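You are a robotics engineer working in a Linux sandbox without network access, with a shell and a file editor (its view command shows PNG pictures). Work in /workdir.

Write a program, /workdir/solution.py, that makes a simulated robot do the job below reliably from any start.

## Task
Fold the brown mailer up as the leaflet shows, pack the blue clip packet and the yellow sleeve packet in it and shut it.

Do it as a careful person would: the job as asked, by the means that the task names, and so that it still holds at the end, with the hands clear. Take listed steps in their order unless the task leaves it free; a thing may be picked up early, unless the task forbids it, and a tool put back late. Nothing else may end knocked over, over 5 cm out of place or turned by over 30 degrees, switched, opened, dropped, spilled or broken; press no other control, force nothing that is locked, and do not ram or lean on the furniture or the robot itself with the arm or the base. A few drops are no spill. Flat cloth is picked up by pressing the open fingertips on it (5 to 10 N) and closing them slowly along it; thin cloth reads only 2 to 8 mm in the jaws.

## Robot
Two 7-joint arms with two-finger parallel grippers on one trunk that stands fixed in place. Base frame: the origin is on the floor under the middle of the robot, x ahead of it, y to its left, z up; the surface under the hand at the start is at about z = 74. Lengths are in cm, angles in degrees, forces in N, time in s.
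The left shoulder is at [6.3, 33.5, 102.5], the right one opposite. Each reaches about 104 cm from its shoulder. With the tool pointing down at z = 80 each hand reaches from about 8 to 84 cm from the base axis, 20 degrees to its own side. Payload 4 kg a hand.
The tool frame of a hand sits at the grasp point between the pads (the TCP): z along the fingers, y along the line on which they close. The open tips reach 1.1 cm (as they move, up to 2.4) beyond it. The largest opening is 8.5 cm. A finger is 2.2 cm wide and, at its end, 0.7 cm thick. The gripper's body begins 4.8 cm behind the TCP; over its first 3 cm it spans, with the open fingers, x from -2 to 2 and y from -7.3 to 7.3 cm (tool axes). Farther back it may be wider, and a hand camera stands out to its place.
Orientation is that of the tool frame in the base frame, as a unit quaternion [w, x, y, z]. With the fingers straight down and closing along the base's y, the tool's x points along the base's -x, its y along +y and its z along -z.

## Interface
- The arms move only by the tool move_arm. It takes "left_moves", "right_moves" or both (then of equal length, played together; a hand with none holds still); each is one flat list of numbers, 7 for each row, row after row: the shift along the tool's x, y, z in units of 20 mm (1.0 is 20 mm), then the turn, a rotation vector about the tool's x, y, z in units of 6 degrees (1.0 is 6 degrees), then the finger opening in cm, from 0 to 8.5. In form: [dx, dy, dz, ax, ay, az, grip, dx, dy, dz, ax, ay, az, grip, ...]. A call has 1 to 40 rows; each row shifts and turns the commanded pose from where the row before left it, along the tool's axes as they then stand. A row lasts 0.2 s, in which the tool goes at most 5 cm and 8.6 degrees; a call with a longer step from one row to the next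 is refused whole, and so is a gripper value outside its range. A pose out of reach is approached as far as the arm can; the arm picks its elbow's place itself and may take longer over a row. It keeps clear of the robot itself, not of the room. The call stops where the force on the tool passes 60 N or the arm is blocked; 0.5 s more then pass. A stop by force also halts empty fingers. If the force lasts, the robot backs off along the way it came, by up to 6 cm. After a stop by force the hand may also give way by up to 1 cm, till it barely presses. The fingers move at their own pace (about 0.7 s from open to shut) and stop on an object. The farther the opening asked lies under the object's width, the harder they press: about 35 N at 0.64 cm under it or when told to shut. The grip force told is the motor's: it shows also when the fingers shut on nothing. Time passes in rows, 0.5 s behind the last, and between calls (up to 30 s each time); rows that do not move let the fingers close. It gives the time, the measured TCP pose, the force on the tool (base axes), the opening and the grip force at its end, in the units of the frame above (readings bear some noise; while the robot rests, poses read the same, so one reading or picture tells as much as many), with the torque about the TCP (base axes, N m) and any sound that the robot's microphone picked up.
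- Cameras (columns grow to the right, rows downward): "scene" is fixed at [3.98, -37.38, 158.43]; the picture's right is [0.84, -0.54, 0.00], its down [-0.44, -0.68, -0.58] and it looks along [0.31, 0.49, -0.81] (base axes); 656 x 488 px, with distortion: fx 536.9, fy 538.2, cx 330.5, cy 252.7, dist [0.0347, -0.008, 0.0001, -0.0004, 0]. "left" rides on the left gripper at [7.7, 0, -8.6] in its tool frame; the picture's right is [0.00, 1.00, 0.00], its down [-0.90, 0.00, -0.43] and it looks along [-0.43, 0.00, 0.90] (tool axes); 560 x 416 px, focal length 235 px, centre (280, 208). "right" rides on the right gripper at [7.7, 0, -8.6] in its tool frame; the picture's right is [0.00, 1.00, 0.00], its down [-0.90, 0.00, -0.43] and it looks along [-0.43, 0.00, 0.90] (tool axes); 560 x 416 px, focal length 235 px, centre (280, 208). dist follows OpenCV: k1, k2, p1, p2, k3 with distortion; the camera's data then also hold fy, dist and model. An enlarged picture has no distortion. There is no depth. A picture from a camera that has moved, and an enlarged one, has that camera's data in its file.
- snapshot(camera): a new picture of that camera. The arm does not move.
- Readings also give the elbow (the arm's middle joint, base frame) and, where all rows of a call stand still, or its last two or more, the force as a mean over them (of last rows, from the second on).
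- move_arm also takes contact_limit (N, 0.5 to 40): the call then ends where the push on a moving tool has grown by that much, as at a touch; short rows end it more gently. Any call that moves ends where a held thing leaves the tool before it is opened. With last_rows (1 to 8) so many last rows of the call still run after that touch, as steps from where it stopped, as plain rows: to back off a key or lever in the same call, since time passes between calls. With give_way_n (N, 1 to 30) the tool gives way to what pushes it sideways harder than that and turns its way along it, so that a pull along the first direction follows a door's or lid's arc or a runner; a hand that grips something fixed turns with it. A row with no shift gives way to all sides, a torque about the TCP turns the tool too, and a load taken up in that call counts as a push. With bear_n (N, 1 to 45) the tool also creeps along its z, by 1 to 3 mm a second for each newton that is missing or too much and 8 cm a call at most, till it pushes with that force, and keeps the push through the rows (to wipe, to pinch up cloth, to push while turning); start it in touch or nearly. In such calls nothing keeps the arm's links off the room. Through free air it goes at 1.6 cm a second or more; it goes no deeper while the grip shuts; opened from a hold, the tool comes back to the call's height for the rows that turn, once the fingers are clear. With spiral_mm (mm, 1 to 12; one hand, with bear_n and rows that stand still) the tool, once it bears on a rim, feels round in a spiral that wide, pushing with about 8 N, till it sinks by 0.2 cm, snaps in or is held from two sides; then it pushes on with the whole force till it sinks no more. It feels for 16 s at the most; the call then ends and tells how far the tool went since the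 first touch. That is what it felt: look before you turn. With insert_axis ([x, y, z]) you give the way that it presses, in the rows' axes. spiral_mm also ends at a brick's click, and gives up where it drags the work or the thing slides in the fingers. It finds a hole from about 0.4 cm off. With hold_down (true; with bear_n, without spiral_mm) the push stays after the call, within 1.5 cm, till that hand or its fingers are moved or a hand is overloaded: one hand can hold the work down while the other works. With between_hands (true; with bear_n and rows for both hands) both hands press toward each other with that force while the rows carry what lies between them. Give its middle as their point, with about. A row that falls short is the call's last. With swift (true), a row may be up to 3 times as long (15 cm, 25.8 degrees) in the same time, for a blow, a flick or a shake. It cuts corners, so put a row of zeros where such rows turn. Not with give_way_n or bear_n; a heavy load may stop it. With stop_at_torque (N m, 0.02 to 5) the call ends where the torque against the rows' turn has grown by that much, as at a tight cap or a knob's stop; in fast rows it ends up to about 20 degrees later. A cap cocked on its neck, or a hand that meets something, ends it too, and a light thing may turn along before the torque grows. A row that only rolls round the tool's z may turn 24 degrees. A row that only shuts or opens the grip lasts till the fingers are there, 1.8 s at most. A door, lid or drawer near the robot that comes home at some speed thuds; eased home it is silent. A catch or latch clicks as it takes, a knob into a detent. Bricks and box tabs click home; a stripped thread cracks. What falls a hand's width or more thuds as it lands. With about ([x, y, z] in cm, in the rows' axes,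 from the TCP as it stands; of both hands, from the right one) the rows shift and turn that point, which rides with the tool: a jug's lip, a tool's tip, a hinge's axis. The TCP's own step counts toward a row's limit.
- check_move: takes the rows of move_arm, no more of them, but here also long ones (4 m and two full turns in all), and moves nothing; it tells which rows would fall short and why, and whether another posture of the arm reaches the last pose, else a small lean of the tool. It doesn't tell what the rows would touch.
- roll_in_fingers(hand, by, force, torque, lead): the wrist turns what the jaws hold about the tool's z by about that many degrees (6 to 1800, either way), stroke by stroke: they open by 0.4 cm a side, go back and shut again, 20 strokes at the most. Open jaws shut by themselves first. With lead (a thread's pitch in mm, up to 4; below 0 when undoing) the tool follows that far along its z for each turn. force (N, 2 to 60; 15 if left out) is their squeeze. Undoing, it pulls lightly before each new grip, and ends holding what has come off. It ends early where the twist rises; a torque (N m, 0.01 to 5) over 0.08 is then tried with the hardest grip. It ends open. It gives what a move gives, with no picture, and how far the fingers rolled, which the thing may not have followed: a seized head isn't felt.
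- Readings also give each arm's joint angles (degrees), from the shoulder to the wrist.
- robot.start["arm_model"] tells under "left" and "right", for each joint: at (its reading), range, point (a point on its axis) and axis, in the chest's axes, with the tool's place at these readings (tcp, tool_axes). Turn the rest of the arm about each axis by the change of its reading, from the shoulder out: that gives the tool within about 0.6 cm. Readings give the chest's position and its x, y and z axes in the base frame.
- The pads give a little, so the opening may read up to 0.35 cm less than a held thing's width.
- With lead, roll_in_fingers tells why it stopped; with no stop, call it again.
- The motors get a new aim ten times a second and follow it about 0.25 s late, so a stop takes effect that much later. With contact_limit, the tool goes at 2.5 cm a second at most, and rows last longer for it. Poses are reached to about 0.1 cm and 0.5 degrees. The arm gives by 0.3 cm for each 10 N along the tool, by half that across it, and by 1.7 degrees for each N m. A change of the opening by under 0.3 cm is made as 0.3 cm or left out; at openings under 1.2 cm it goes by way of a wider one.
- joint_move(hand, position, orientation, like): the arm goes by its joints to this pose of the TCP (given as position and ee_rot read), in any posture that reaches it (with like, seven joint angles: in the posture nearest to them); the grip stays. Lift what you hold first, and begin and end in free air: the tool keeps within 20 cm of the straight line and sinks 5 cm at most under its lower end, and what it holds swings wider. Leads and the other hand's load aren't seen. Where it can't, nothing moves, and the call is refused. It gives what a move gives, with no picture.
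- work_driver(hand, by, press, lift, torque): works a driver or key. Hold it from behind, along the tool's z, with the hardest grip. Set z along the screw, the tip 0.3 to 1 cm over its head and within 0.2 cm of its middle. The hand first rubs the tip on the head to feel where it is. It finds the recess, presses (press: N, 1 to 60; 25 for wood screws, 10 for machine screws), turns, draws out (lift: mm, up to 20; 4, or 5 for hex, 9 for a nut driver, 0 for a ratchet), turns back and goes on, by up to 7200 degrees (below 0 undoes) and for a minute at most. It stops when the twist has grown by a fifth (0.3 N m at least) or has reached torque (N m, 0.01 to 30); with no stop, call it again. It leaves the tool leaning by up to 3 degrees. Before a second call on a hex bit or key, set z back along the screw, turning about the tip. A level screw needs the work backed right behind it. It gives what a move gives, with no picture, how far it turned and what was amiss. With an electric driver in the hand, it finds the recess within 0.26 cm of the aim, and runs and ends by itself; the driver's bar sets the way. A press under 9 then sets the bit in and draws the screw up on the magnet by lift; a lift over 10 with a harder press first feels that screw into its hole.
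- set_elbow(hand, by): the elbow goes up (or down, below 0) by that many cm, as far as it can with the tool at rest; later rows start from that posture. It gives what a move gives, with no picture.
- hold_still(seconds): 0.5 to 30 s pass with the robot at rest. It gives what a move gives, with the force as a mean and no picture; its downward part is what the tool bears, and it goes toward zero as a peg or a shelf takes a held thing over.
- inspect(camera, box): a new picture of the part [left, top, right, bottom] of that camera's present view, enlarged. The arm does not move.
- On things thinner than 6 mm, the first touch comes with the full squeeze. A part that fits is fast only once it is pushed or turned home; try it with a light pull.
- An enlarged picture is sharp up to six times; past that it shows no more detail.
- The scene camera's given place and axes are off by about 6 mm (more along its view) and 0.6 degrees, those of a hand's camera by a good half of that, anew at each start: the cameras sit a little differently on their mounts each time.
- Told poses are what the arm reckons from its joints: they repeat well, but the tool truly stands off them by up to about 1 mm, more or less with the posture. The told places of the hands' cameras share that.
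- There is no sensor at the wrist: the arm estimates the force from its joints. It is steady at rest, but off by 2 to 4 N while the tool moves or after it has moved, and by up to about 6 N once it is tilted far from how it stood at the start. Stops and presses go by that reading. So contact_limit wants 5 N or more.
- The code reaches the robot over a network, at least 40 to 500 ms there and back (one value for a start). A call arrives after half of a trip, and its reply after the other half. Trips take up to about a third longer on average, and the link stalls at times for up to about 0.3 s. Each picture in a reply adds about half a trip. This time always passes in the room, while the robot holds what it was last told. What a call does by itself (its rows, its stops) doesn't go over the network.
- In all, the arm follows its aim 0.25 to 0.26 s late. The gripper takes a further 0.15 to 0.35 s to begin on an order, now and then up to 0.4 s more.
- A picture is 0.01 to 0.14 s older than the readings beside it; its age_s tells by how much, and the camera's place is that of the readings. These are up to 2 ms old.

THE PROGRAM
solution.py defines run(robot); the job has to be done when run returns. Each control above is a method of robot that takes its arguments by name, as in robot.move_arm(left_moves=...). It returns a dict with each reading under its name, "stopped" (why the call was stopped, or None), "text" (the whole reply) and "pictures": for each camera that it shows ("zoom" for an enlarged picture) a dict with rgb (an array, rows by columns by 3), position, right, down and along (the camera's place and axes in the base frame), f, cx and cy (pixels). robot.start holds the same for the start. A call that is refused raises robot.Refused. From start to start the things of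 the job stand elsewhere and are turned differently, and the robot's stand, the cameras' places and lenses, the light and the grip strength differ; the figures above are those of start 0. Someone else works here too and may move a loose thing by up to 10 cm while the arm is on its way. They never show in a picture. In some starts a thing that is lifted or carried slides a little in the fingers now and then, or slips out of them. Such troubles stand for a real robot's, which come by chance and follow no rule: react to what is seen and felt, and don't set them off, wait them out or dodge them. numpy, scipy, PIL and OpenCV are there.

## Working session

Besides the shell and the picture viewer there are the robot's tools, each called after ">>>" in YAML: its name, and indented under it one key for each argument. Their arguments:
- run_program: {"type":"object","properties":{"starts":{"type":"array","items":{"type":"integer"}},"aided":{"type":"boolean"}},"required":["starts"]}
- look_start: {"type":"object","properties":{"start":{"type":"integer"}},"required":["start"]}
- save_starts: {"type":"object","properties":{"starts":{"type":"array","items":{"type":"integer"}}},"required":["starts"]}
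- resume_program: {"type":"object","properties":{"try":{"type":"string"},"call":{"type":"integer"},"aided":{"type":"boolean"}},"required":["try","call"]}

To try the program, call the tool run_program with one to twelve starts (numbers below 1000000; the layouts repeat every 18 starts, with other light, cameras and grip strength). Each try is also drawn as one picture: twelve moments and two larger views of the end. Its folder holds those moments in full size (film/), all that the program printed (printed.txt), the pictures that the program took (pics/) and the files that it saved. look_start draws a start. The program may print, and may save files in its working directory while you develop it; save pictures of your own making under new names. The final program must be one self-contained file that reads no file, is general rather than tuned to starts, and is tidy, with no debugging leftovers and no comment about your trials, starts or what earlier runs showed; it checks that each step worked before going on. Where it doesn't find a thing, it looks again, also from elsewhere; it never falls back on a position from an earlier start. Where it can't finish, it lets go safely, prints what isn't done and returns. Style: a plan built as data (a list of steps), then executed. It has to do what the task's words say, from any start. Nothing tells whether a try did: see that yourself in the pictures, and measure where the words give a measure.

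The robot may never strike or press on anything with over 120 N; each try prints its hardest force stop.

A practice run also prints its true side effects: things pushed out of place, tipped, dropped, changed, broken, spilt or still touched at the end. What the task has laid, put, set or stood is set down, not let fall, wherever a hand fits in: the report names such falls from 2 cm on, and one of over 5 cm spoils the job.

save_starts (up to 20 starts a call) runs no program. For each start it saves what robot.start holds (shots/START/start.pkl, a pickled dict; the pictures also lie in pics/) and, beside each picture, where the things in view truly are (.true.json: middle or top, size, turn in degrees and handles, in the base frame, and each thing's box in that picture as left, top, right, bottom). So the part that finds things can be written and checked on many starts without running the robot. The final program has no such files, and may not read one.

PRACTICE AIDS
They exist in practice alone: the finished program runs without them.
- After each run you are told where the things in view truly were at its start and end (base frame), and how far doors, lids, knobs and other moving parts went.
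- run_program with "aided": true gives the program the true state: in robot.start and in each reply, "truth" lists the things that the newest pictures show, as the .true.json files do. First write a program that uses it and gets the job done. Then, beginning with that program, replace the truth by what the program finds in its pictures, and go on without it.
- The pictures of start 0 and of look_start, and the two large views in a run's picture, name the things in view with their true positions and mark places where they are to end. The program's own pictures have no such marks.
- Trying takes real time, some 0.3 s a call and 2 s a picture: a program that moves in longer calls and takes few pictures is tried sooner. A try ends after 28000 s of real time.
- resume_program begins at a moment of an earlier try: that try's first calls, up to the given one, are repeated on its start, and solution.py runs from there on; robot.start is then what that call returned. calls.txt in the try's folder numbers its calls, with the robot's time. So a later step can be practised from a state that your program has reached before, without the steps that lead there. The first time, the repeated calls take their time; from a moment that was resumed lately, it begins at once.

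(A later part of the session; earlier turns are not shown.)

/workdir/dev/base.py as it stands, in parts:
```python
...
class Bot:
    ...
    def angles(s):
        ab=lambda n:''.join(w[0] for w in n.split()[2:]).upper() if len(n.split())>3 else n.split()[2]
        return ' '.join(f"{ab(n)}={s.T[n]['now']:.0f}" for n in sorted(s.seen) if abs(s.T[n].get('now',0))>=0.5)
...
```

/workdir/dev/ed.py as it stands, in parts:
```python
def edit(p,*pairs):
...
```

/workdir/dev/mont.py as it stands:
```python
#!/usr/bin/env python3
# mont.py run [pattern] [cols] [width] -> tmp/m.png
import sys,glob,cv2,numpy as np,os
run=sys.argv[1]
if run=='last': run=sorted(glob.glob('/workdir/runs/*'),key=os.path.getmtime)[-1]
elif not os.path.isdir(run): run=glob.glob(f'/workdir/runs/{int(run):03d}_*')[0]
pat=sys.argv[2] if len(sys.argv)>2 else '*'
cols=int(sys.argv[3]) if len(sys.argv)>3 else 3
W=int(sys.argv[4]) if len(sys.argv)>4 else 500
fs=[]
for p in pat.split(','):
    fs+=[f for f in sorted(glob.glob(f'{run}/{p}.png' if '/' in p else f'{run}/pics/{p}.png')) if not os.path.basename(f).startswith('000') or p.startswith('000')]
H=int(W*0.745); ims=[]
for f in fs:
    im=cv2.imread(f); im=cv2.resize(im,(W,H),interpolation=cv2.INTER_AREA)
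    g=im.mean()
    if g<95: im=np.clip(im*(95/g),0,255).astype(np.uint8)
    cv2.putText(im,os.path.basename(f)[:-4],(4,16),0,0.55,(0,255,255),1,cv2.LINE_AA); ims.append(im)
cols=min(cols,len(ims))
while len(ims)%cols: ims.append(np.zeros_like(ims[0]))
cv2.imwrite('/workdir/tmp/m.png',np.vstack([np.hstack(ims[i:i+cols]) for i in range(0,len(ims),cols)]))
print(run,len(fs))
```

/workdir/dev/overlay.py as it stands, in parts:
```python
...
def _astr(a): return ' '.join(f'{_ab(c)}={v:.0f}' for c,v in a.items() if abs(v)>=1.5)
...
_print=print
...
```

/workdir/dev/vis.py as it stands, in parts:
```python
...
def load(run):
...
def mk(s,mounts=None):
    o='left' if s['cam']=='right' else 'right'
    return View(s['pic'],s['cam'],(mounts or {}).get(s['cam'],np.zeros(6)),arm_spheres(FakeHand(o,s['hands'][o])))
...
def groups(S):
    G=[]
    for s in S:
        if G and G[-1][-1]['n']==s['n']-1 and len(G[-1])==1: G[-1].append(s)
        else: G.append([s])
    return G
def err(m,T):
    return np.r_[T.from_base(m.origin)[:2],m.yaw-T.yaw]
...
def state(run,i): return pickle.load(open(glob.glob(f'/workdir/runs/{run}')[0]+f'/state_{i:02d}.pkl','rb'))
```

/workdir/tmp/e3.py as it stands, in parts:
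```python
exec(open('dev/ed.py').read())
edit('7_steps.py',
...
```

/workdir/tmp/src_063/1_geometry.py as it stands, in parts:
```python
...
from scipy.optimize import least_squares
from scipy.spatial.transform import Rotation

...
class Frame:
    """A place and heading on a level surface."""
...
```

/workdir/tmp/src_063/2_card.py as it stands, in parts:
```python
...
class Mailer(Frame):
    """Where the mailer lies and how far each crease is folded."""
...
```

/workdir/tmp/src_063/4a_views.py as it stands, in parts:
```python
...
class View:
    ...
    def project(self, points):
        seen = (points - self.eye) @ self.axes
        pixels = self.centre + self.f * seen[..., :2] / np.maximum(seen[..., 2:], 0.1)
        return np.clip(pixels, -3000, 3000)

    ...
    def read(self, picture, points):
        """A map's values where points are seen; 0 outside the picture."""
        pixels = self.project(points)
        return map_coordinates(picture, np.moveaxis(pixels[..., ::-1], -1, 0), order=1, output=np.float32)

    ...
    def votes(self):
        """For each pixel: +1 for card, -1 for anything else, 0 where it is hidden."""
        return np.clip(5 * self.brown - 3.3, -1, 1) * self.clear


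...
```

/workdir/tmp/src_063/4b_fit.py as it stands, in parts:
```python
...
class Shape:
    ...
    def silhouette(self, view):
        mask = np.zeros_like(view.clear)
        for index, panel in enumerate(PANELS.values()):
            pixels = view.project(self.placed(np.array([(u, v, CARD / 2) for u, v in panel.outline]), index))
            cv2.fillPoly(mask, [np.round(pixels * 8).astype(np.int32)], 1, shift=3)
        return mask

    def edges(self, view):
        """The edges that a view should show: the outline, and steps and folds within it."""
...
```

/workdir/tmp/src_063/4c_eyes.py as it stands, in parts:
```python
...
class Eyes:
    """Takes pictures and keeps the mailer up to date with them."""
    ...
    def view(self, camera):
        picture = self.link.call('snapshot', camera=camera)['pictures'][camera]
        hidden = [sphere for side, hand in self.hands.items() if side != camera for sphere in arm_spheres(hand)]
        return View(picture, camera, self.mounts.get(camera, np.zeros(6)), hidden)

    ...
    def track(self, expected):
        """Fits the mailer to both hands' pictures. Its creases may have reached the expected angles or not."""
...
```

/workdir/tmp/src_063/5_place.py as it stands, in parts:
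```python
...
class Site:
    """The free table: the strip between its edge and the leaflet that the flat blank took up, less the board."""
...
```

```bash
cd /workdir; sed -n '/^## 12/,$p' runs/063_start83/log.txt | grep -E "^(#|=|~ @|! )" | cut -c1-200; sed -n '/^## 14/,/^## 15/p' runs/063_start83/log.txt | grep -E "move" | cut -c1-220 | tail -8;  cat src/4b_fit.py
```

```text
## 12 fold the right wing @261
= + make room for the lid @261 x0 ok t534 (44.4,18.0,5.0) FR=91 BA=92 LI=-42 FL=55 lfe=84 lbe=85 lw=101 lo=91 lt=92 li=87 rfe=84 rbe=98 ro=89 rt=94 ri=86
# try 1 fold the right wing at (44.4,18.0,5.0) FR=91 BA=92 LI=-42 FL=55 lfe=84 lbe=85 lw=101 lo=91 lt=92 li=87 rfe=84 rbe=98 ro=89 rt=94 ri=86
~ @263 check True 0.1s d(-0.1,0.0,-0.0) q0.97 err(-0.12,0.05,-0.62) 
! @266 check True 0.1s d(0.0,0.1,0.3) q0.96 err(-0.11,0.10,-0.36) lw=4
~ @278 track True 1.6s d(0.3,-0.1,-0.5) q0.99 err(0.01,0.07,-0.45) 
= 12 fold the right wing @261 x1 ok t578 (44.6,18.1,4.8) FR=91 BA=91 LI=-42 FL=53 lfe=85 lbe=85 lw=103 lo=91 lt=93 li=87 rfe=84 rbe=98 rw=97 ro=89 rt=95 ri=86
## 13 pack the blue packet @278
= + make room for the lid @278 x0 ok t578 (44.6,18.1,4.8) FR=91 BA=91 LI=-42 FL=53 lfe=85 lbe=85 lw=103 lo=91 lt=93 li=87 rfe=84 rbe=98 rw=97 ro=89 rt=95 ri=86
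# try 1 pack the blue packet at (44.6,18.1,4.8) FR=91 BA=91 LI=-42 FL=53 lfe=85 lbe=85 lw=103 lo=91 lt=93 li=87 rfe=84 rbe=98 rw=97 ro=89 rt=95 ri=86
~ @285 check True 0.1s d(0.0,-0.1,0.3) q1.00 err(0.04,-0.03,-0.08) 
~ @288 check True 0.1s d(0.0,-0.0,0.3) q0.97 err(0.08,-0.05,0.22) 
! @296 track True 3.7s d(-0.1,0.1,-0.7) q0.99 err(0.01,0.06,-0.43) rw=-40
= 13 pack the blue packet @278 x1 ok t607 (44.6,18.1,4.8) FR=91 BA=91 LI=-42 FL=53 lfe=85 lbe=85 lw=102 lo=91 lt=89 li=83 rfe=84 rbe=98 rw=60 ro=89 rt=95 ri=86
## 14 pack the yellow packet @296
= + make room for the lid @296 x0 ok t607 (44.6,18.1,4.8) FR=91 BA=91 LI=-42 FL=53 lfe=85 lbe=85 lw=102 lo=91 lt=89 li=83 rfe=84 rbe=98 rw=60 ro=89 rt=95 ri=86
# try 1 pack the yellow packet at (44.6,18.1,4.8) FR=91 BA=91 LI=-42 FL=53 lfe=85 lbe=85 lw=102 lo=91 lt=89 li=83 rfe=84 rbe=98 rw=60 ro=89 rt=95 ri=86
! @305 check True 0.1s d(0.0,-0.1,0.4) q1.00 err(0.03,-0.04,-0.08) rw=-40
! @308 check True 0.1s d(0.0,-0.0,0.3) q0.99 err(0.07,-0.04,0.18) rw=-40
! @316 track True 3.1s d(-0.0,0.1,-0.6) q0.99 err(0.03,0.05,-0.45) rw=-40 lw=4
= 14 pack the yellow packet @296 x1 ok t640 (44.6,18.1,4.8) FR=91 BA=91 LI=-42 FL=53 lfe=85 lbe=85 lw=103 lo=91 lt=90 li=82 rfe=84 rbe=98 rw=60 ro=89 rt=95 ri=86
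## 15 shut the lid @316
= + make room for the lid @316 x0 ok t640 (44.6,18.1,4.8) FR=91 BA=91 LI=-42 FL=53 lfe=85 lbe=85 lw=103 lo=91 lt=90 li=82 rfe=84 rbe=98 rw=60 ro=89 rt=95 ri=86
= + fold the left wing @316 x0 ok t640 (44.6,18.1,4.8) FR=91 BA=91 LI=-42 FL=53 lfe=85 lbe=85 lw=103 lo=91 lt=90 li=82 rfe=84 rbe=98 rw=60 ro=89 rt=95 ri=86
= + fold the flap @316 x0 ok t640 (44.6,18.1,4.8) FR=91 BA=91 LI=-42 FL=53 lfe=85 lbe=85 lw=103 lo=91 lt=90 li=82 rfe=84 rbe=98 rw=60 ro=89 rt=95 ri=86
= + make room for the lid @316 x0 ok t640 (44.6,18.1,4.8) FR=91 BA=91 LI=-42 FL=53 lfe=85 lbe=85 lw=103 lo=91 lt=90 li=82 rfe=84 rbe=98 rw=60 ro=89 rt=95 ri=86
# try 1 fold the right wing at (44.6,18.1,4.8) FR=91 BA=91 LI=-42 FL=53 lfe=85 lbe=85 lw=103 lo=91 lt=90 li=82 rfe=84 rbe=98 rw=60 ro=89 rt=95 ri=86
! @318 check True 0.1s d(-0.1,0.0,0.1) q0.98 err(-0.08,0.06,-0.34) rw=-42 lw=5
! @321 check True 0.1s d(-0.0,0.0,0.1) q0.98 err(-0.09,0.07,-0.23) lw=6
! @332 track True 3.1s d(0.2,-0.0,-0.5) q0.99 err(0.01,0.05,-0.40) rw=-42
= + make room for the lid @332 x0 ok t684 (44.7,18.1,4.4) FR=91 BA=91 LI=-39 FL=53 lfe=85 lbe=85 lw=102 lo=91 lt=90 li=79 rfe=84 rbe=97 rw=60 ro=89 rt=95 ri=86
# try 2 fold the right wing at (44.7,18.1,4.4) FR=91 BA=91 LI=-39 FL=53 lfe=85 lbe=85 lw=102 lo=91 lt=90 li=79 rfe=84 rbe=97 rw=60 ro=89 rt=95 ri=86
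! @334 check True 0.1s d(-0.1,0.0,0.0) q0.99 err(-0.09,0.05,-0.39) rw=-42 lw=4
! @337 check True 0.1s d(0.0,-0.0,0.0) q0.99 err(-0.09,0.05,-0.43) lw=5
! @349 track True 2.9s d(0.2,0.0,-0.3) q0.99 err(0.03,0.06,-0.30) rw=-42
= + make room for the lid @349 x0 ok t730 (44.7,18.1,4.2) FR=91 BA=91 LI=-39 FL=54 lfe=85 lbe=85 lw=103 lo=91 lt=91 li=78 rfe=84 rbe=97 rw=60 ro=89 rt=95 ri=85
# try 3 fold the right wing at (44.7,18.1,4.2) FR=91 BA=91 LI=-39 FL=54 lfe=85 lbe=85 lw=103 lo=91 lt=91 li=78 rfe=84 rbe=97 rw=60 ro=89 rt=95 ri=85
! @351 check True 0.1s d(-0.1,0.0,-0.0) q0.99 err(-0.08,0.08,-0.35) rw=-42 lw=4
! @354 check True 0.1s d(0.0,-0.0,0.0) q0.99 err(-0.07,0.09,-0.37) lw=5
! @365 track True 1.5s d(0.2,-0.0,-0.1) q0.98 err(0.01,0.07,-0.54) lw=4
= + fold the right wing @316 x3 ok t773 (44.8,18.1,4.0) FR=91 BA=91 LI=-38 FL=53 lfe=85 lbe=85 lw=103 lo=91 lt=93 li=78 rfe=84 rbe=97 rw=100 ro=89 rt=95 ri=86
# try 1 shut the lid at (44.8,18.1,4.0) FR=91 BA=91 LI=-38 FL=53 lfe=85 lbe=85 lw=103 lo=91 lt=93 li=78 rfe=84 rbe=97 rw=100 ro=89 rt=95 ri=86
! @367 check True 0.1s d(-0.1,0.0,-0.0) q0.99 err(-0.08,0.09,-0.54) lw=5
! @370 check True 0.1s d(0.0,-0.0,0.0) q0.99 err(-0.07,0.09,-0.49) lw=6
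! @392 track True 4.0s d(0.2,-0.1,0.1) q1.00 err(-0.00,0.03,-0.23) LI=4 rw=23 lw=-24
= 15 shut the lid @316 x1 ok t829 (44.9,18.0,4.1) FR=90 BA=91 LI=95 FL=90 lfe=84 lbe=84 lw=75 lo=90 lt=94 li=77 rfe=83 rbe=98 rw=126 ro=89 rt=97 ri=86
! The mailer is folded, packed and shut.
304 move t625 r11 (-2.19,-14.00,8.05) F(-2,-2,0) w4.6/25 q(85,60,113) s32 M(-0.0,-0.1)y0 FR=90 BA=90 LI=-41 FL=53 lw=99 rfe=89 rbe=89 rw=100 ro=90 rt=92 ri=87 b(0.0,2.9,1.1)y1t0 y(-2.4,-14.0,8.5)y-1t0
306 move t628 r6 (0.10,-0.03,8.09) F(-2,0,0) w4.6/25 q(55,74,114) s36 M(-0.0,0.0)y-0 FR=90 BA=90 LI=-41 lw=99 lo=90 lt=94 li=85 rbe=89 rw=100 ro=90 rt=92 ri=87 b(0.0,3.0,1.1)y1t0 y(-0.1,-0.1,8.5)y-1t0
309 move t630 r2 (0.55,-1.88,8.21) F(-2,-0,1) w4.6/24 q(42,89,117) s34 M(-0.1,0.0)y-0 FR=90 BA=90 LI=-41 lw=99 lt=94 li=85 rfe=89 rbe=89 rw=100 ro=90 rt=92 ri=87 b(0.0,3.0,1.1)y1t0 y(0.4,-1.8,8.6)y-0t11
310 move t633 r5 (0.56,-3.04,2.11) F(-1,-1,-1) w4.6/24 q(48,81,114) s33 M(-0.1,0.0)y-0 FR=90 BA=90 LI=-41 lbe=90 lt=94 li=85 rfe=89 rbe=89 rw=100 ro=90 rt=92 ri=87 b(0.0,3.0,1.1)y1t0 y(0.4,-3.0,2.6)y-0t11
311 move t635 r5 (0.51,-3.13,1.12) F(1,-1,-0) w4.6/24 q(49,80,114) s33 M(-0.1,0.0)y-0 FR=90 BA=90 LI=-41 lbe=90 lo=90 li=85 rfe=89 rbe=89 rw=100 ro=90 rt=92 ri=87 b(0.0,3.2,1.1)y1t0 y(0.4,-3.1,1.6)y-0t11 STOP stopped in 
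312 move t636 r4 (0.52,-3.11,1.06) F(-0,-1,1) w5.6/0 q(49,79,114) s33 M(-0.1,0.0)y-0 FR=90 BA=90 LI=-41 lbe=90 lo=90 li=85 rfe=89 rbe=89 rw=100 ro=90 rt=92 ri=87 b(0.0,3.9,1.1)y2t0 y(0.4,-3.0,1.1)y-0t0
313 move t638 r3 (0.50,-1.39,9.80) F(-1,-0,0) w5.6/0 q(38,92,118) s33 M(-0.1,0.0)y-0 FR=90 BA=90 LI=-41 FL=53 lw=99 lt=94 rfe=89 rbe=89 rw=100 ro=90 rt=92 ri=87 b(0.0,3.9,1.1)y2t0 y(0.4,-3.0,1.1)y-0t0
314 move t640 r8 (2.28,-17.13,26.81) F(-1,-2,2) w8.5/0 q(93,45,143) s46 M(-0.1,0.0)y-0 LI=-41 FL=53 lfe=90 lbe=90 lw=99 lo=90 lt=94 li=85 rbe=89 rw=100 ro=90 rt=92 b(0.0,3.9,1.1)y2t0 y(0.4,-3.0,1.1)y-0t0


# ---------------------------------------------------------------------------------------------------
# Fitting the mailer to pictures

def rim_samples(spacing=0.7):
    """Points along all outlines of the flat blank: place, direction of the edge, way out of the panel, panel."""
    samples = []
    for index, panel in enumerate(PANELS.values()):
        corners = np.array([(u, v, CARD / 2) for u, v in panel.outline])
        sense = np.sign(cv2.contourArea(corners[:, :2].astype(np.float32), True))
        for first, second in zip(corners, np.roll(corners, -1, 0)):
            count = max(1, round(np.linalg.norm(second - first) / spacing))
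            stride = (second - first) / count
            samples += [(first + stride * (i + 0.5), stride, sense * np.cross(stride, Z), index) for i in range(count)]
    return map(np.array, zip(*samples))


def panel_chart():
    """Which panel each square mm of the flat blank belongs to."""
    chart = np.full((600, 600), 255, np.uint8)
    for index, panel in enumerate(PANELS.values()):
        cv2.fillPoly(chart, [np.round(np.array(panel.outline) * 10 + 300).astype(np.int32)], index)
    return chart


def hangs_on(name, crease):
    return name == crease or name != 'base' and hangs_on(PANELS[name].parent, crease)


RIM_POINTS, RIM_STRIDES, RIM_OUTWARD, RIM_PANELS = rim_samples()
CHART = panel_chart()
MOVED_BY = {crease: np.array([hangs_on(name, crease) for name in PANELS]) for crease in CREASES}
NARROW = [f'{side} top' for side in SIDES]
Edges = namedtuple('Edges', 'points across pixel length panels outline')


class Shape:
    """The panels of a mailer in the base frame."""

    def __init__(self, mailer):
        axes, shifts = zip(*folded(mailer.angles).values())
        self.axes, self.shifts = mailer.axes @ np.array(axes), mailer.to_base(shifts)

    def turned(self, vectors, panels):
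        return (self.axes[panels] @ vectors[..., None])[..., 0]

    def placed(self, points, panels):
        return self.turned(points, panels) + self.shifts[panels]

    def first_hits(self, eye, rays):
        """The first panel along each ray, and how far away it is."""
        origins = (eye - self.shifts)[:, None] @ self.axes
        rays = rays @ self.axes
        reach = (CARD / 2 - origins[..., 2]) / (rays[..., 2] + 1e-9)
        u, v = (np.clip((origins[..., i] + reach * rays[..., i]) * 10 + 300.5, 0, 599).astype(int) for i in (0, 1))
        reach[(CHART[v, u] != np.arange(len(PANELS))[:, None]) | (reach < 0)] = np.inf
        return reach.argmin(0), reach.min(0)

    def silhouette(self, view):
        mask = np.zeros_like(view.clear)
        for index, panel in enumerate(PANELS.values()):
            pixels = view.project(self.placed(np.array([(u, v, CARD / 2) for u, v in panel.outline]), index))
            cv2.fillPoly(mask, [np.round(pixels * 8).astype(np.int32)], 1, shift=3)
        return mask

    def edges(self, view):
        """The edges that a view should show: the outline, and steps and folds within it."""
        points, normals = self.placed(RIM_POINTS, RIM_PANELS), self.axes[RIM_PANELS, :, 2]
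        distance = np.linalg.norm(points - view.eye, axis=1)
        rays, pixel = (points - view.eye) / distance[:, None], distance / view.f
        across = np.cross(rays, self.turned(RIM_STRIDES, RIM_PANELS))
        length = np.linalg.norm(across, axis=1) + 1e-9
        across *= (np.sign(dots(across, self.turned(RIM_OUTWARD, RIM_PANELS))) / length)[:, None]
        corners = points + normals * np.sign(dots(across, normals))[:, None] * CARD / 2
        beside, beyond = self.first_hits(view.eye, (corners + across * 0.25 - view.eye) / distance[:, None])
        before = self.first_hits(view.eye, (points - across * 0.05 - view.eye) / distance[:, None])[1]
        outline = np.isinf(beyond)
        marked = (beyond > distance + 1.5) | (abs(dots(normals, self.axes[beside, :, 2])) < cos(35))
        seen = marked & (np.minimum(before, beyond) > distance - 0.8) & (view.read(view.clear, corners) > 0.99)
        return Edges(*(values[seen] for values in (corners, across, pixel, length / pixel, RIM_PANELS, outline)))


def dots(first, second):
    return np.einsum('...i,...i', first, second)


def edge_signs(view, edges, reach):
    """How much the picture looks like each edge at whole pixels across it, from -reach to reach."""
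    offsets = np.arange(-reach - 1, reach + 2)[:, None]
    points = edges.points[:, None] + offsets * (edges.across * edges.pixel[:, None])[:, None]
    brown, warmth, light = (values[:, :-2] - values[:, 2:] for values in
                            (view.read(values, points) for values in (view.brown, view.warmth, view.light)))
    clear = view.read(view.clear, points) > 0.99
    signs = np.where(edges.outline[:, None], brown / 0.4, np.hypot(warmth / 0.15, light / 0.4))
    return signs * (clear[:, :-2] & clear[:, 2:])


def agreement(views, mailer):
    """A score of how well a mailer explains the views, and the share of its outline that they confirm."""
    shape, score, confirmed, whole = Shape(mailer), 0, 0, 1e-9
    for view in views:
        edges = shape.edges(view)
        support = np.clip(edge_signs(view, edges, 1).max(1), 0, 1)
        score += 0.15 * view.votes[shape.silhouette(view) > 0].sum() + edges.length @ (support - 0.4)
        confirmed += edges.length @ (edges.outline * support)
        whole += edges.length @ edges.outline
    return score, confirmed / whole


def refine(views, start, leeway, mounts=None, reaches=(12, 8, 5, 3, 3, 2)):
    """Pulls a mailer's edges onto those in the views.

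    `leeway` gives the creases that may change, and by about how much. `mounts` are fitted too if given.
    """
    mailer, cameras = start.copy(), list(mounts or ())
    spread = np.array([3, 3, 8, *leeway.values(), *[0.35, 0.35, 0.35, 0.4, 0.4, 0.4] * len(cameras)])
    for reach in reaches:
        shape, rows, misses, weights = Shape(mailer), [], [], []
        for view in views:
            edges = shape.edges(view)
            signs = edge_signs(view, edges, reach + 1)
            nearness = np.exp(-0.5 * (np.arange(-reach, reach + 1) / reach) ** 2)
            peaks = (signs[:, 1:-1] >= signs[:, :-2]) & (signs[:, 1:-1] >= signs[:, 2:])
            best = (peaks * np.clip(signs[:, 1:-1], 0, 1.3) * nearness).argmax(1)
            low, top, high = np.take_along_axis(signs, best[:, None] + [0, 1, 2], 1).T
            misses.append(best - reach + np.clip((high - low) / (4 * top - 2 * low - 2 * high + 1e-6), -0.5, 0.5))
            weights.append(edges.length / 10 * np.clip(top - 0.3, 0, 0.7) * np.where(edges.outline, 1, 0.3))

            def turning(axis, centre):
                return np.radians(dots(np.cross(axis, edges.points - centre), edges.across))

            columns = [edges.across[:, 0], edges.across[:, 1], turning(Z, mailer.origin)]
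            for crease in leeway:
                index, panel = list(PANELS).index(crease), PANELS[crease]
                hinge = shape.placed(np.array([*panel.hinge, CARD / 2]), index)
                columns.append(turning(shape.turned(panel.axis, index), hinge) * MOVED_BY[crease][edges.panels])
            for camera in cameras:
                moves = [*(edges.across @ view.axes).T, *(turning(axis, view.eye) for axis in view.axes.T)]
                columns += [-move * (camera == view.camera) for move in moves]
            rows.append(np.column_stack(columns) / edges.pixel[:, None])
        rows, misses, weights = np.vstack(rows), np.concatenate(misses), np.concatenate(weights)
        drift = np.concatenate([[mailer.x - start.x, mailer.y - start.y, mailer.yaw - start.yaw],
                                [mailer.angles[crease] - start.angles[crease] for crease in leeway],
                                *(mounts[camera] for camera in cameras)])
        step = np.zeros(len(spread))
        for tolerance in (reach, reach / 2, reach / 3, reach / 3):
            trust = weights / (1 + ((misses - rows @ step) / tolerance) ** 2) ** 2
            step = np.linalg.solve(rows.T * trust @ rows + np.diag(spread ** -2.0),
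                                   rows.T * trust @ misses - drift / spread ** 2)
        mailer.x, mailer.y, mailer.yaw = step[:3] + [mailer.x, mailer.y, mailer.yaw]
        for crease, change in zip(leeway, step[3:]):
            mailer.angles[crease] += change
        for camera, change in zip(cameras, step[3 + len(leeway):].reshape(-1, 6)):
            mounts[camera] = mounts[camera] + change
        for view in views if mounts else ():
            view.remount(mounts[view.camera])
    return mailer


def leeway_of(mailer, doubted=()):
    """Creases in doubt may be anywhere, folded ones give a little, and flat panels stay on the table."""
    return {crease: 20 if crease in doubted and crease not in NARROW else 5 for crease, angle in mailer.angles.items()
            if crease in doubted or abs(angle) > 3}


def swept(views, mailer, creases):
    """Tries each crease at all angles, and moves it if the views clearly favour another one."""
    for crease in [crease for crease in CREASES if crease in creases and crease not in NARROW]:
        now = mailer.angles[crease]
        low = -70 if crease == 'lid' or 'ear' in crease else 0
        high = 125 if 'ear' in crease or 'wing' in crease else 100
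        trials = [mailer.copy({crease: float(angle)}) for angle in range(low, high + 1, 5) if abs(angle - now) > 7]
        score, best = max(((agreement(views, trial)[0], trial) for trial in trials), key=lambda pair: pair[0])
        if score > agreement(views, mailer)[0] + 8:
            mailer = best
    return mailer


def fitted(views, guess, doubted):
    mailer = refine(views, guess, leeway_of(guess))
    for _ in range(3):
        before = refine(views, mailer, leeway_of(mailer, doubted), reaches=(6, 4, 3, 2))
        mailer = swept(views, before, doubted)
        if mailer is before:
            break
    return mailer


def located(views, guess, reach, turn):
    """Looks for a mailer of known folds anywhere within a reach and a turn."""
    v, u = np.mgrid[80:520:17, 180:570:17].reshape(2, -1)
    on = CHART[v, u] < len(PANELS)
    points = Shape(Mailer(angles=guess.angles)).placed((np.column_stack([u, v, 300 + 0 * u]) - 300)[on] / 10,
                                                       CHART[v, u][on]) - TABLE * Z
    frame, _ = best_frame(views, [view.votes for view in views], points, np.ones(len(points)), guess, reach, turn)
    return Mailer(frame.x, frame.y, frame.yaw, guess.angles)
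```

```bash
cd /workdir; cat dev/vis.py; cat src/4a_views.py; ls dev
```

```text
import sys,glob,pickle,cv2,numpy as np,importlib.util,subprocess
src=''.join(open(f).read() for f in sorted(glob.glob('/workdir/src/*.py')))+'\nCONFIG={}\n'+open('/workdir/dev/overlay.py').read()
exec(compile(src,'sol','exec'))
def load(run):
    d=glob.glob(f'/workdir/runs/{run}')[0]; S=pickle.load(open(d+'/shots.pkl','rb'))
    for i,s in enumerate(S):
        s['pic']['rgb']=cv2.imread(f"{d}/shot_{s['n']:03d}.png")[...,::-1].copy(); s['dir']=d
    # true state: merge the truths of neighbouring shots
    for i,s in enumerate(S):
        T=dict(s['truth'])
        for o in S[max(0,i-1):i+2]:
            if abs(o['n']-s['n'])==1: T={**o['truth'],**T}
        f,A,known=_complete(T,s['belief'][3]); s['true']=(f,A,known)
    return S
def proj(pic,P):
    d=np.asarray(P)-pic['position']; z=d@pic['along']
    return np.stack([pic['cx']+pic['f']*(d@pic['right'])/z,pic['cy']+pic['f']*(d@pic['down'])/z],-1)
class FakeHand:
    def __init__(s,name,p): s.name=name; s.p=Pose(*p)
    def measured(s): return s.p
    def reading(s,w): return (s.p.wrist+SHOULDERS[s.name])/2+[0,10*SIDES[s.name],18]
def mk(s,mounts=None):
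    o='left' if s['cam']=='right' else 'right'
    return View(s['pic'],s['cam'],(mounts or {}).get(s['cam'],np.zeros(6)),arm_spheres(FakeHand(o,s['hands'][o])))
def true(s):
    f,A,_=s['true']; return Mailer(f.x,f.y,f.yaw,A)
def draw(s,v,m,box=(60,0,460,300),k=2.4):
    im=s['pic']['rgb'][...,::-1].copy(); im[v.clear==0]=im[v.clear==0]*.5+np.array([90,0,0])
    im=cv2.resize(im[box[1]:box[3],box[0]:box[2]],None,fx=k,fy=k,interpolation=cv2.INTER_CUBIC)
    e=Shape(m).edges(v)
    for p,o in zip(v.project(e.points),e.outline):
        q=((p-box[:2]+.5)*k-.5)*8; cv2.circle(im,(int(q[0]),int(q[1])),9,(0,0,255) if o else (255,255,0),-1,cv2.LINE_AA,3)
    cv2.putText(im,str(s['n']),(5,20),0,.7,(0,255,255),2); return im
def sheet(ims,c=2):
    while len(ims)%c: ims.append(ims[0]*0)
    cv2.imwrite('/workdir/tmp/m.png',np.vstack([np.hstack(ims[i:i+c]) for i in range(0,len(ims),c)]))
def calib(S):
    C=[s for s in S if s['step']=='adjust the cameras']; V=[mk(s) for s in C]; mounts={k:np.zeros(6) for k in SIDES}
    m=refine(V,true(C[0]),{},mounts,(12,8,5,3,3,2,2,2)); return m,mounts,C,V
def groups(S):
    G=[]
    for s in S:
        if G and G[-1][-1]['n']==s['n']-1 and len(G[-1])==1: G[-1].append(s)
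        else: G.append([s])
    return G
def err(m,T):
    return np.r_[T.from_base(m.origin)[:2],m.yaw-T.yaw]
def loadu(run):
    d=glob.glob(f'/workdir/runs/{run}')[0]; S=pickle.load(open(d+'/shots.pkl','rb'))
    for s in S: s['pic']['rgb']=cv2.imread(f"{d}/shot_{s['n']:03d}.png")[...,::-1].copy(); s['dir']=d
    return {s['n']:s for s in S}
def state(run,i): return pickle.load(open(glob.glob(f'/workdir/runs/{run}')[0]+f'/state_{i:02d}.pkl','rb'))


# ---------------------------------------------------------------------------------------------------
# Pictures

FINGERS_IN_PICTURE = np.array([(280, 230), (280, 135), (210, 95), (160, 95), (112, 28), (62, 28), (62, 72), (88, 137),
                               (75, 150)])


def arm_spheres(hand):
    """Spheres in the base frame that cover a hand and its forearm."""
    pose = hand.measured()
    spheres = [((0, side * y, z), radius) for side in (-1, 1) for y, z, radius in (
        (pose.grip / 2 + 0.4, -1, 1.7), (pose.grip / 2 + 0.8, -3, 2), (pose.grip / 2 + 1.5, -5.5, 2.6), (4.5, -9, 3.6))]
    spheres += [((0, 0, -12), 5.5), ((7.7, 0, -12), 3.5), ((5, 0, -18), 6), ((-7, 0, -14), 4)]
    spheres += [((0, 0, z), 5.5) for z in range(-17, -34, -4)]
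    return ([(pose.tip + pose.axes @ centre, radius) for centre, radius in spheres]
            + [(centre, 7) for centre in np.linspace(pose.wrist, hand.reading('elbow'), 9)])


class View:
    """A picture with its camera.

    Things are told apart by two colour ratios, which shadows hardly change. Both are counted from the table's.
    """

    def __init__(self, picture, camera, mount=np.zeros(6), hidden=()):
        self.camera, self.f, self.centre = camera, picture['f'], np.array([picture['cx'], picture['cy']]) - 0.5
        self.told = np.array(picture['position']), np.column_stack([picture[a] for a in ('right', 'down', 'along')])
        self.remount(mount)
        rgb = picture['rgb']
        if 'dist' in picture:
            lens = np.array([[self.f, 0, picture['cx']], [0, picture['fy'], picture['cy']], [0, 0, 1]])
            plain = np.array([[self.f, 0, picture['cx']], [0, self.f, picture['cy']], [0, 0, 1]])
            rgb = cv2.undistort(rgb, lens, np.array(picture['dist']), None, plain)
        self.clear = np.ones(rgb.shape[:2], np.uint8)
        if camera in SIDES:
            fingers = np.vstack([FINGERS_IN_PICTURE, FINGERS_IN_PICTURE[::-1] * [-1, 1]]) + self.centre
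            cv2.fillPoly(self.clear, [fingers.astype(np.int32)], 0)
        for centre, radius in hidden:
            if (centre - self.eye) @ self.axes[:, 2] > radius + 1:
                around = np.array([lean(azimuth, tilt) for azimuth in range(0, 360, 30) for tilt in range(15, 180, 30)])
                self.disregard(centre + radius * around)
        red, green, blue = cv2.split(np.log(cv2.GaussianBlur(rgb.astype(np.float32), (0, 0), 0.6) + 4))
        table = np.mgrid[20:80:2, -36:44:2, TABLE:TABLE + 1].reshape(3, -1).T
        table = table[(self.read(self.clear, table) > 0) & (self.read(green, table) > np.log(50))]
        warmth, greenness = red - blue, 2 * green - red - blue
        tints = self.read(warmth, table)
        levels = np.arange(-0.5, 0.25, 0.01)
        tint = levels[np.argmax([np.sum(abs(tints - level) < 0.03) for level in levels])]
        self.light, self.warmth = green, warmth - tint
        self.greenness = greenness - np.median([0, *self.read(greenness, table[abs(tints - tint) < 0.03])])
        self.brown = np.clip(self.warmth / 0.5, 0, 1) * np.clip((0.4 - abs(self.greenness - 0.1)) / 0.15, 0, 1)

    def remount(self, mount):
        """Corrects the told place of the camera by a shift and a turn in its own axes."""
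        eye, axes = self.told
        self.eye, self.axes = eye + axes @ mount[:3], axes @ Rotation.from_rotvec(np.radians(mount[3:])).as_matrix()

    def disregard(self, points):
        cv2.fillPoly(self.clear, [cv2.convexHull(np.round(self.project(points)).astype(np.int32))], 0)

    def project(self, points):
        seen = (points - self.eye) @ self.axes
        pixels = self.centre + self.f * seen[..., :2] / np.maximum(seen[..., 2:], 0.1)
        return np.clip(pixels, -3000, 3000)

    def on_level(self, pixels, height):
        """Where the rays of pixels meet a level plane."""
        rays = np.column_stack([pixels - self.centre, np.full(len(pixels), self.f)]) @ self.axes.T
        return self.eye + rays * (height - self.eye[2]) / np.minimum(rays[:, 2:], -1e-3)

    def read(self, picture, points):
        """A map's values where points are seen; 0 outside the picture."""
        pixels = self.project(points)
        return map_coordinates(picture, np.moveaxis(pixels[..., ::-1], -1, 0), order=1, output=np.float32)

    @cached_property
    def votes(self):
        """For each pixel: +1 for card, -1 for anything else, 0 where it is hidden."""
        return np.clip(5 * self.brown - 3.3, -1, 1) * self.clear


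def best_frame(views, maps, points, weights, around, reach, turn):
    """The frame, within a reach and a turn of another, whose weighted points gather the most from the maps."""
    for cell in (2.0, 0.7, 0.25):
        steps = np.arange(-round(reach / cell), round(reach / cell) + 1) * cell
        shifts = np.array([(x, y, 0) for x in steps for y in steps])
        found = []
        for yaw in around.yaw + np.arange(-round(turn / cell / 4), round(turn / cell / 4) + 1) * cell * 4:
            placed = Frame(around.x, around.y, yaw, around.z).to_base(points) + shifts[:, None]
            total = sum(view.read(values, placed) @ weights / len(points) for view, values in zip(views, maps))
            found.append((total.max(), *shifts[total.argmax(), :2], yaw))
        total, x, y, yaw = max(found)
        around, reach, turn = Frame(around.x + x, around.y + y, wrapped(yaw), around.z), cell, cell * 4
    return around, total
base.py
e1.py
e2.py
e3.py
e4.py
e5.py
e6.py
e7.py
ed.py
f1.py
f2.py
kin.py
m.py
model.py
mont.py
off.py
overlay.py
pr.sh
prim.py
rect.py
sum.sh
tail.py
vis.py
```

```bash
cd /workdir; dev/mont.py runs/063_start83 './shot_295,./shot_296' 2 800
```

```text
runs/063_start83 2
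```

View /workdir/tmp/m.png

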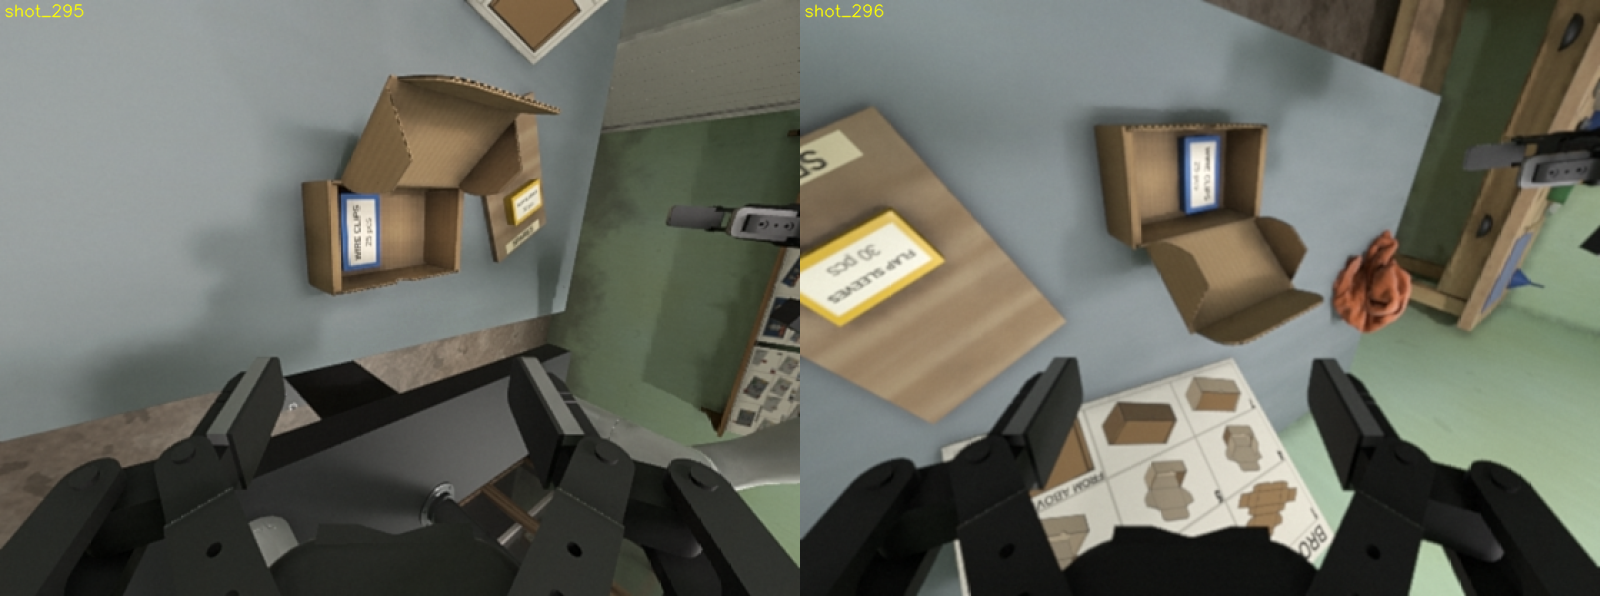

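```bash
cd /workdir; nproc; free -g | head -2; ls runs | tail -50 | tr '\n' ' '; cat > dev/retrack.py <<'E'
"""retrack.py TAG RUNGLOB...: replays every track() of aided runs offline with the current sources"""
import os,sys; os.environ['OMP_NUM_THREADS']='1'; os.environ['OPENBLAS_NUM_THREADS']='1'
exec(open('/workdir/dev/vis.py').read())
cv2.setNumThreads(1)
def steps(plan,out):
    for s in plan: out[s.name]=s; steps(s.needs,out)
    return out
STEPS=steps(_plan(),{})
def one(a):
    run,k=a; S=load(run); st=state(run,5); G=[g for g in groups(S) if len(g)==2 and g[0]['cam']=='left' and g[1]['cam']=='right' and g[0]['n']>state(run,4)['n']]
    out=[]
    for g in G[k::2]:
        if run=='063_start64' and g[0]['n']>346: continue
        name=g[0]['step']; exp=STEPS[name].expected if name in STEPS else {'lid':91,'flap':88}
        m=Mailer(*g[0]['belief']); site=Site(); site.board=Frame(*st['site'][2]); e=Eyes(None,None,m,site); e.mounts=st['eyes']['mounts']
        by={s['cam']:s for s in g}; e.view=lambda c:mk(by[c],e.mounts)
        t=_time.process_time(); ok=e.track(exp); t=_time.process_time()-t; f,A,known=g[1]['true']
        if f is None: continue
        out.append(dict(run=run,n=g[1]['n'],step=name,ok=ok,t=t,e=err(m,f),d={c:m.angles[c]-A[c] for c in known},A=A,ang=dict(m.angles)))
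    return out
if __name__=='__main__':
    import multiprocessing as mp
    runs=[os.path.basename(d) for g in sys.argv[2:] for d in sorted(glob.glob('/workdir/runs/'+g))]
    with mp.Pool(os.cpu_count()) as p: R=sum(p.map(one,[(r,k) for r in runs for k in (0,1)],1),[])
    pickle.dump(R,open(f'/workdir/tmp/retrack_{sys.argv[1]}.pkl','wb'))
    E=np.array([r['e'] for r in R]); _print(len(R),'tracks, not ok',sum(not r['ok'] for r in R),'rms',np.sqrt((E**2).mean(0)),'max',abs(E).max(0),'time',np.mean([r['t'] for r in R]))
    for r in R:
        bad={c:v for c,v in r['d'].items() if abs(v)>(14 if c[-3:] in('ear','top','ner') else 5) and not ('shut' in r['step'] and 'wing' in c)}
        if bad or not r['ok']: _print(r['run'],r['n'],r['step'],r['ok'],_astr(bad))
E
time python3 dev/retrack.py old '063*'
```

```text
2
               total        used        free      shared  buff/cache   available
Mem:               3           0           3           0           0           3
048_start10 049_start10 050_start10 051_start10 052_start10 053_start17 054_start10 055_start10 056_start17 056_start4 056_start7 057_start17 058_start11 058_start17 058_start4 058_start7 059_start18 059_start19 059_start20 059_start23 059_start25 059_start27 059_start29 059_start34 060_start36 060_start39 060_start50 061_start54 061_start55 061_start56 061_start58 061_start59 061_start60 061_start62 061_start64 061_start66 061_start67 061_start69 061_start71 062_start60 063_start54 063_start56 063_start62 063_start64 063_start67 063_start71 063_start72 063_start75 063_start79 063_start83 147 tracks, not ok 0 rms [0.06 0.11 0.18] max [0.13 0.38 0.54] time 2.534549696346938
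063_start54 252 roll the left side in True ro=6
063_start54 319 pack the blue packet True ro=5
063_start56 372 shut the lid True FL=-8
063_start64 345 shut the lid True ro=8
063_start67 329 shut the lid True FL=-9
063_start83 296 pack the blue packet True rw=-40
063_start83 332 fold the right wing True rw=-42
063_start83 316 pack the yellow packet True rw=-40
063_start83 349 fold the right wing True rw=-42
real	3m32.757s
user	6m53.786s
sys	0m1.230s
```

```bash
cd /workdir; cat > tmp/e.py <<'E'
exec(open('dev/ed.py').read())
edit('4b_fit.py',('''def agreement(views, mailer):
''','''def overlap(view, edges, blur=2.5):
    """How many edges the view shows on top of each other at each of their points."""
    pixels = view.project(edges.points)
    nearness = np.exp(-0.5 * cdist(pixels, pixels, 'sqeuclidean') / blur ** 2)
    return np.maximum(1, nearness @ edges.length / (blur * np.sqrt(2 * np.pi)))


def agreement(views, mailer):
'''),
('''        score += 0.15 * view.votes[shape.silhouette(view) > 0].sum() + edges.length @ (support - 0.4)
''','''        score += 0.15 * view.votes[shape.silhouette(view) > 0].sum()
        score += edges.length / overlap(view, edges) @ (support - 0.4)
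'''))
edit('1_geometry.py',('from scipy.spatial.transform','from scipy.spatial.distance import cdist\nfrom scipy.spatial.transform'))
E
python3 tmp/e.py; time python3 dev/retrack.py dedupe '063*'
```

```text
147 tracks, not ok 0 rms [0.06 0.11 0.19] max [0.13 0.36 0.54] time 3.5860001459455773
063_start54 252 roll the left side in True ro=6
063_start54 319 pack the blue packet True ro=5
063_start56 372 shut the lid True FL=-8
063_start64 345 shut the lid True ro=7
063_start67 329 shut the lid True FL=-9
real	4m50.707s
user	9m29.949s
sys	0m1.182s
```

```bash
cd /workdir; (python3 dev/retrack.py d59 '059*' '060*' > tmp/retrack59.txt 2>&1 &) ; sed -n 642,690p runs/063_start64/log.txt | cut -c1-125,260-420; grep -n "fell short\|short" runs/063_start64/log.txt | head -5
```

```text
# try 2 make room for the lid at (55.0,18.9,16.0) FR=90 BA=92 LI=53 FL=49 lfe=84 lbe=84 lw=125 lo=97 lt=85 li=89 rfe=85 rbe=8
469 move t1026 r11 (-5.16,-3.10,11.70) F(-1,-0,0) w4.6/0 q(47,79,48) s27 M(0.1,-0.0)y-0 FR=91 BA=91 LI=54 FL=50 lw=98 lt=94 r
470 snap t1026
! @470 check True 0.1s d(-0.1,-0.0,-0.1) q0.99 err(-0.08,-0.05,-0.24) lw=27 rw=11 lo=7
471 move t1029 r8 (-4.96,-2.82,5.22) F(-10,-5,34) w2.2/29 q(52,70,46) s26 M(0.6,0.2)y0 FR=91 BA=91 LI=86 FL=47 lfe=90 lw=98 r
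! Could not make room for the lid this time: the right hand stopped: it fell short
472 move t1031 l3 (-1.89,16.35,25.58) F(1,-2,-1) w8.5/0 q(106,48,-4) s41 M(0.6,0.2)y0 FR=91 BA=91 LI=86 FL=47 lfe=90 lw=98 rf
473 move t1035 r4 (-5.09,-3.06,2.60) F(-1,-1,2) w3.7/0 q(53,68,46) s26 M(4.4,1.1)y9 FR=91 LI=82 FL=72 lfe=90 lw=98 li=86 rfe=
! While drawing back: the right hand stopped: it fell short
474 move t1036 r3 (-5.13,-3.05,2.63) F(-0,-1,1) w5.2/0 q(53,68,46) s26 M(5.1,1.1)y8 FR=91 LI=82 FL=72 lfe=90 lw=98 li=86 rfe=
475 move t1039 r10 (-5.21,-3.00,22.00) F(0,-1,0) w5.2/0 q(33,94,52) s27 M(5.3,1.1)y8 FR=91 LI=54 FL=50 lfe=90 lw=98 lo=90 lt=
476 move t1042 r13 (2.06,-17.34,26.70) F(3,-3,-2) w8.3/0 q(54,73,156) s60 M(5.3,1.1)y8 LI=54 FL=50 lfe=90 lbe=90 lw=98 lo=90 
477 snap t1042
478 snap t1042
! @478 track True 0.4s d(5.3,1.2,7.9) q0.99 err(-0.05,-0.00,-0.18) lw=27 rw=12 lo=7
# try 3 make room for the lid at (59.8,21.4,23.9) FR=90 BA=91 LI=53 FL=49 lfe=84 lbe=84 lw=126 lo=97 lt=85 li=89 rfe=85 rbe=8
479 move t1047 r11 (-5.16,-3.06,11.60) F(-1,-2,1) w4.6/0 q(19,93,64) s29 M(0.0,-0.0)y0 FR=91 BA=90 LI=55 FL=50 lw=98 lt=93 rf
480 snap t1047
! @480 check True 0.1s d(-0.0,-0.1,-0.1) q0.99 err(-0.06,-0.06,-0.25) lw=27 rw=12 lo=7
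481 move t1050 r8 (-4.90,-2.86,5.15) F(-12,-4,33) w2.3/28 q(29,82,62) s27 M(0.6,0.1)y0 FR=91 BA=91 LI=86 FL=48 lfe=90 lw=98 r
! Could not make room for the lid this time: the right hand stopped: it fell short
482 move t1052 l3 (0.32,16.44,25.60) F(-0,0,0) w8.5/0 q(97,52,-5) s43 M(0.7,0.1)y0 FR=91 BA=91 LI=86 FL=48 lfe=90 lw=98 rfe=9
483 move t1056 r4 (-4.85,-2.94,3.62) F(-2,1,13) w3.8/3 q(30,80,62) s26 M(1.9,0.1)y-1 FR=91 BA=91 LI=86 FL=47 lfe=90 lw=98 rfe
484 move t1058 r9 (-5.21,-3.06,16.81) F(-1,-0,0) w3.8/0 q(2,105,69) s50 M(2.8,0.2)y-1 FR=91 LI=54 FL=49 lfe=90 lw=98 lt=93 rf1 is at the shoulder); short by 0.9 cm and 0.0 degrees)
! While drawing back: the right hand stopped: it fell short
485 move t1060 r3 (-5.21,-3.11,16.79) F(-1,-0,0) w5.2/0 q(5,104,68) s36 M(2.8,0.2)y-1 FR=91 LI=54 FL=49 lfe=90 lw=98 lt=93 rf
486 move t1061 r6 (-5.30,-3.10,17.85) F(-0,-1,-0) w5.2/0 q(1,106,69) s64 M(2.8,0.2)y-1 FR=91 LI=54 FL=49 lfe=90 lw=98 lt=93 r(1 is at the shoulder); short by 0.9 cm and 0.0 degrees)
! While drawing back: the right hand stopped: it fell short
487 move t1062 r3 (-5.31,-3.08,17.86) F(-1,-1,-0) w6.8/0 q(6,103,68) s35 M(2.8,0.2)y-1 FR=91 LI=54 FL=49 lfe=90 lw=98 lt=93 r
488 move t1063 r6 (-5.41,-3.25,18.98) F(0,-1,0) w6.8/0 q(1,106,69) s59 M(2.8,0.2)y-1 FR=91 LI=54 FL=49 lfe=90 lw=98 lt=93 rfe is at the shoulder); short by 0.8 cm and 0.0 degrees)
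! While drawing back: the right hand stopped: it fell short
489 snap t1063
490 snap t1063
! @490 track True 0.1s d(2.6,0.2,-0.7) q0.94 err(-0.12,-0.02,0.00) lw=27 FR=-4 rw=11 lo=9
= + make room for the lid @457 x3 FAILED t1063 (62.1,22.6,23.1) FR=86 BA=91 LI=54 FL=47 lfe=81 lbe=80 lw=126 lo=98 lt=85 li=8
# try 1 make room for the lid at (62.1,22.6,23.1) FR=86 BA=91 LI=54 FL=47 lfe=81 lbe=80 lw=126 lo=98 lt=85 li=89 rfe=85 rbe=8
491 move t1066 r2 (-6.94,-3.30,15.09) F(1,-0,0) w4.6/0 q(2,103,68) s46 M(0.1,0.0)y-0 FR=91 BA=91 LI=54 FL=49 lw=98 lt=93 rfe=is at the shoulder); short by 3.8 cm and 1.0 degrees)
! Could not make room for the lid this time: the right hand stopped: it fell short
492 move t1068 r3 (-6.92,-3.29,15.12) F(0,-1,0) w6.0/0 q(6,101,68) s33 M(0.1,0.0)y-0 FR=91 BA=91 LI=54 FL=49 lw=98 lt=93 rfe=
493 move t1069 r6 (-7.14,-3.41,17.14) F(-1,-1,1) w6.0/0 q(4,103,68) s35 M(0.1,0.0)y-0 FR=91 BA=91 LI=54 FL=49 lw=98 lt=93 rfe is at the shoulder); short by 2.1 cm and 0.0 degrees)
! While drawing back: the right hand stopped: it fell short
494 move t1071 r3 (-7.16,-3.38,17.11) F(0,-1,1) w7.6/0 q(7,101,67) s30 M(0.1,0.0)y-0 FR=91 BA=91 LI=54 FL=49 lw=98 lt=93 rfe=
495 move t1072 r6 (-7.39,-3.47,18.96) F(0,-2,1) w7.6/0 q(1,105,69) s60 M(0.1,0.0)y-0 FR=91 BA=91 LI=54 FL=49 lw=98 lt=93 rfe=is at the shoulder); short by 2.1 cm and 0.0 degrees)
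! While drawing back: the right hand stopped: it fell short
496 move t1073 r3 (-7.35,-3.40,19.00) F(-0,-3,-0) w8.5/0 q(6,103,68) s32 M(0.1,0.0)y-0 FR=91 BA=91 LI=54 FL=49 lw=98 lt=93 rf
497 move t1074 r6 (-7.51,-3.46,20.29) F(1,-1,-0) w8.5/0 q(1,106,69) s67 M(0.1,0.0)y-0 FR=91 LI=54 FL=49 lfe=90 lw=98 lt=93 rf1 is at the shoulder); short by 0.7 cm and 0.0 degrees)
! While drawing back: the right hand stopped: it fell short
498 move t1076 l2 (0.16,16.47,25.62) F(2,-1,-0) w8.5/0 q(92,54,-5) s43 M(0.1,0.0)y-0 FR=91 LI=54 FL=49 lfe=90 lw=98 lt=93 rfe
499 snap t1076
466:! Could not shut the lid this time: the left hand stopped: it fell short
647:! Could not make room for the lid this time: the right hand stopped: it fell short
650:! While drawing back: the right hand stopped: it fell short
662:! Could not make room for the lid this time: the right hand stopped: it fell short
665:484 move t1058 r9 (-5.21,-3.06,16.81) F(-1,-0,0) w3.8/0 q(2,105,69) s50 M(2.8,0.2)y-1 FR=91 LI=54 FL=49 lfe=90 lw=98 lt=93 rfe=90 rbe=90 rw=99 ro=90 rt=90 ri=90 NOTE right hand out of reach, approached as far as the arm can: row 8 (row 8: joint 4 at its end (1 is at the shoulder); short by 0.9 cm and 0.0 degrees)
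```

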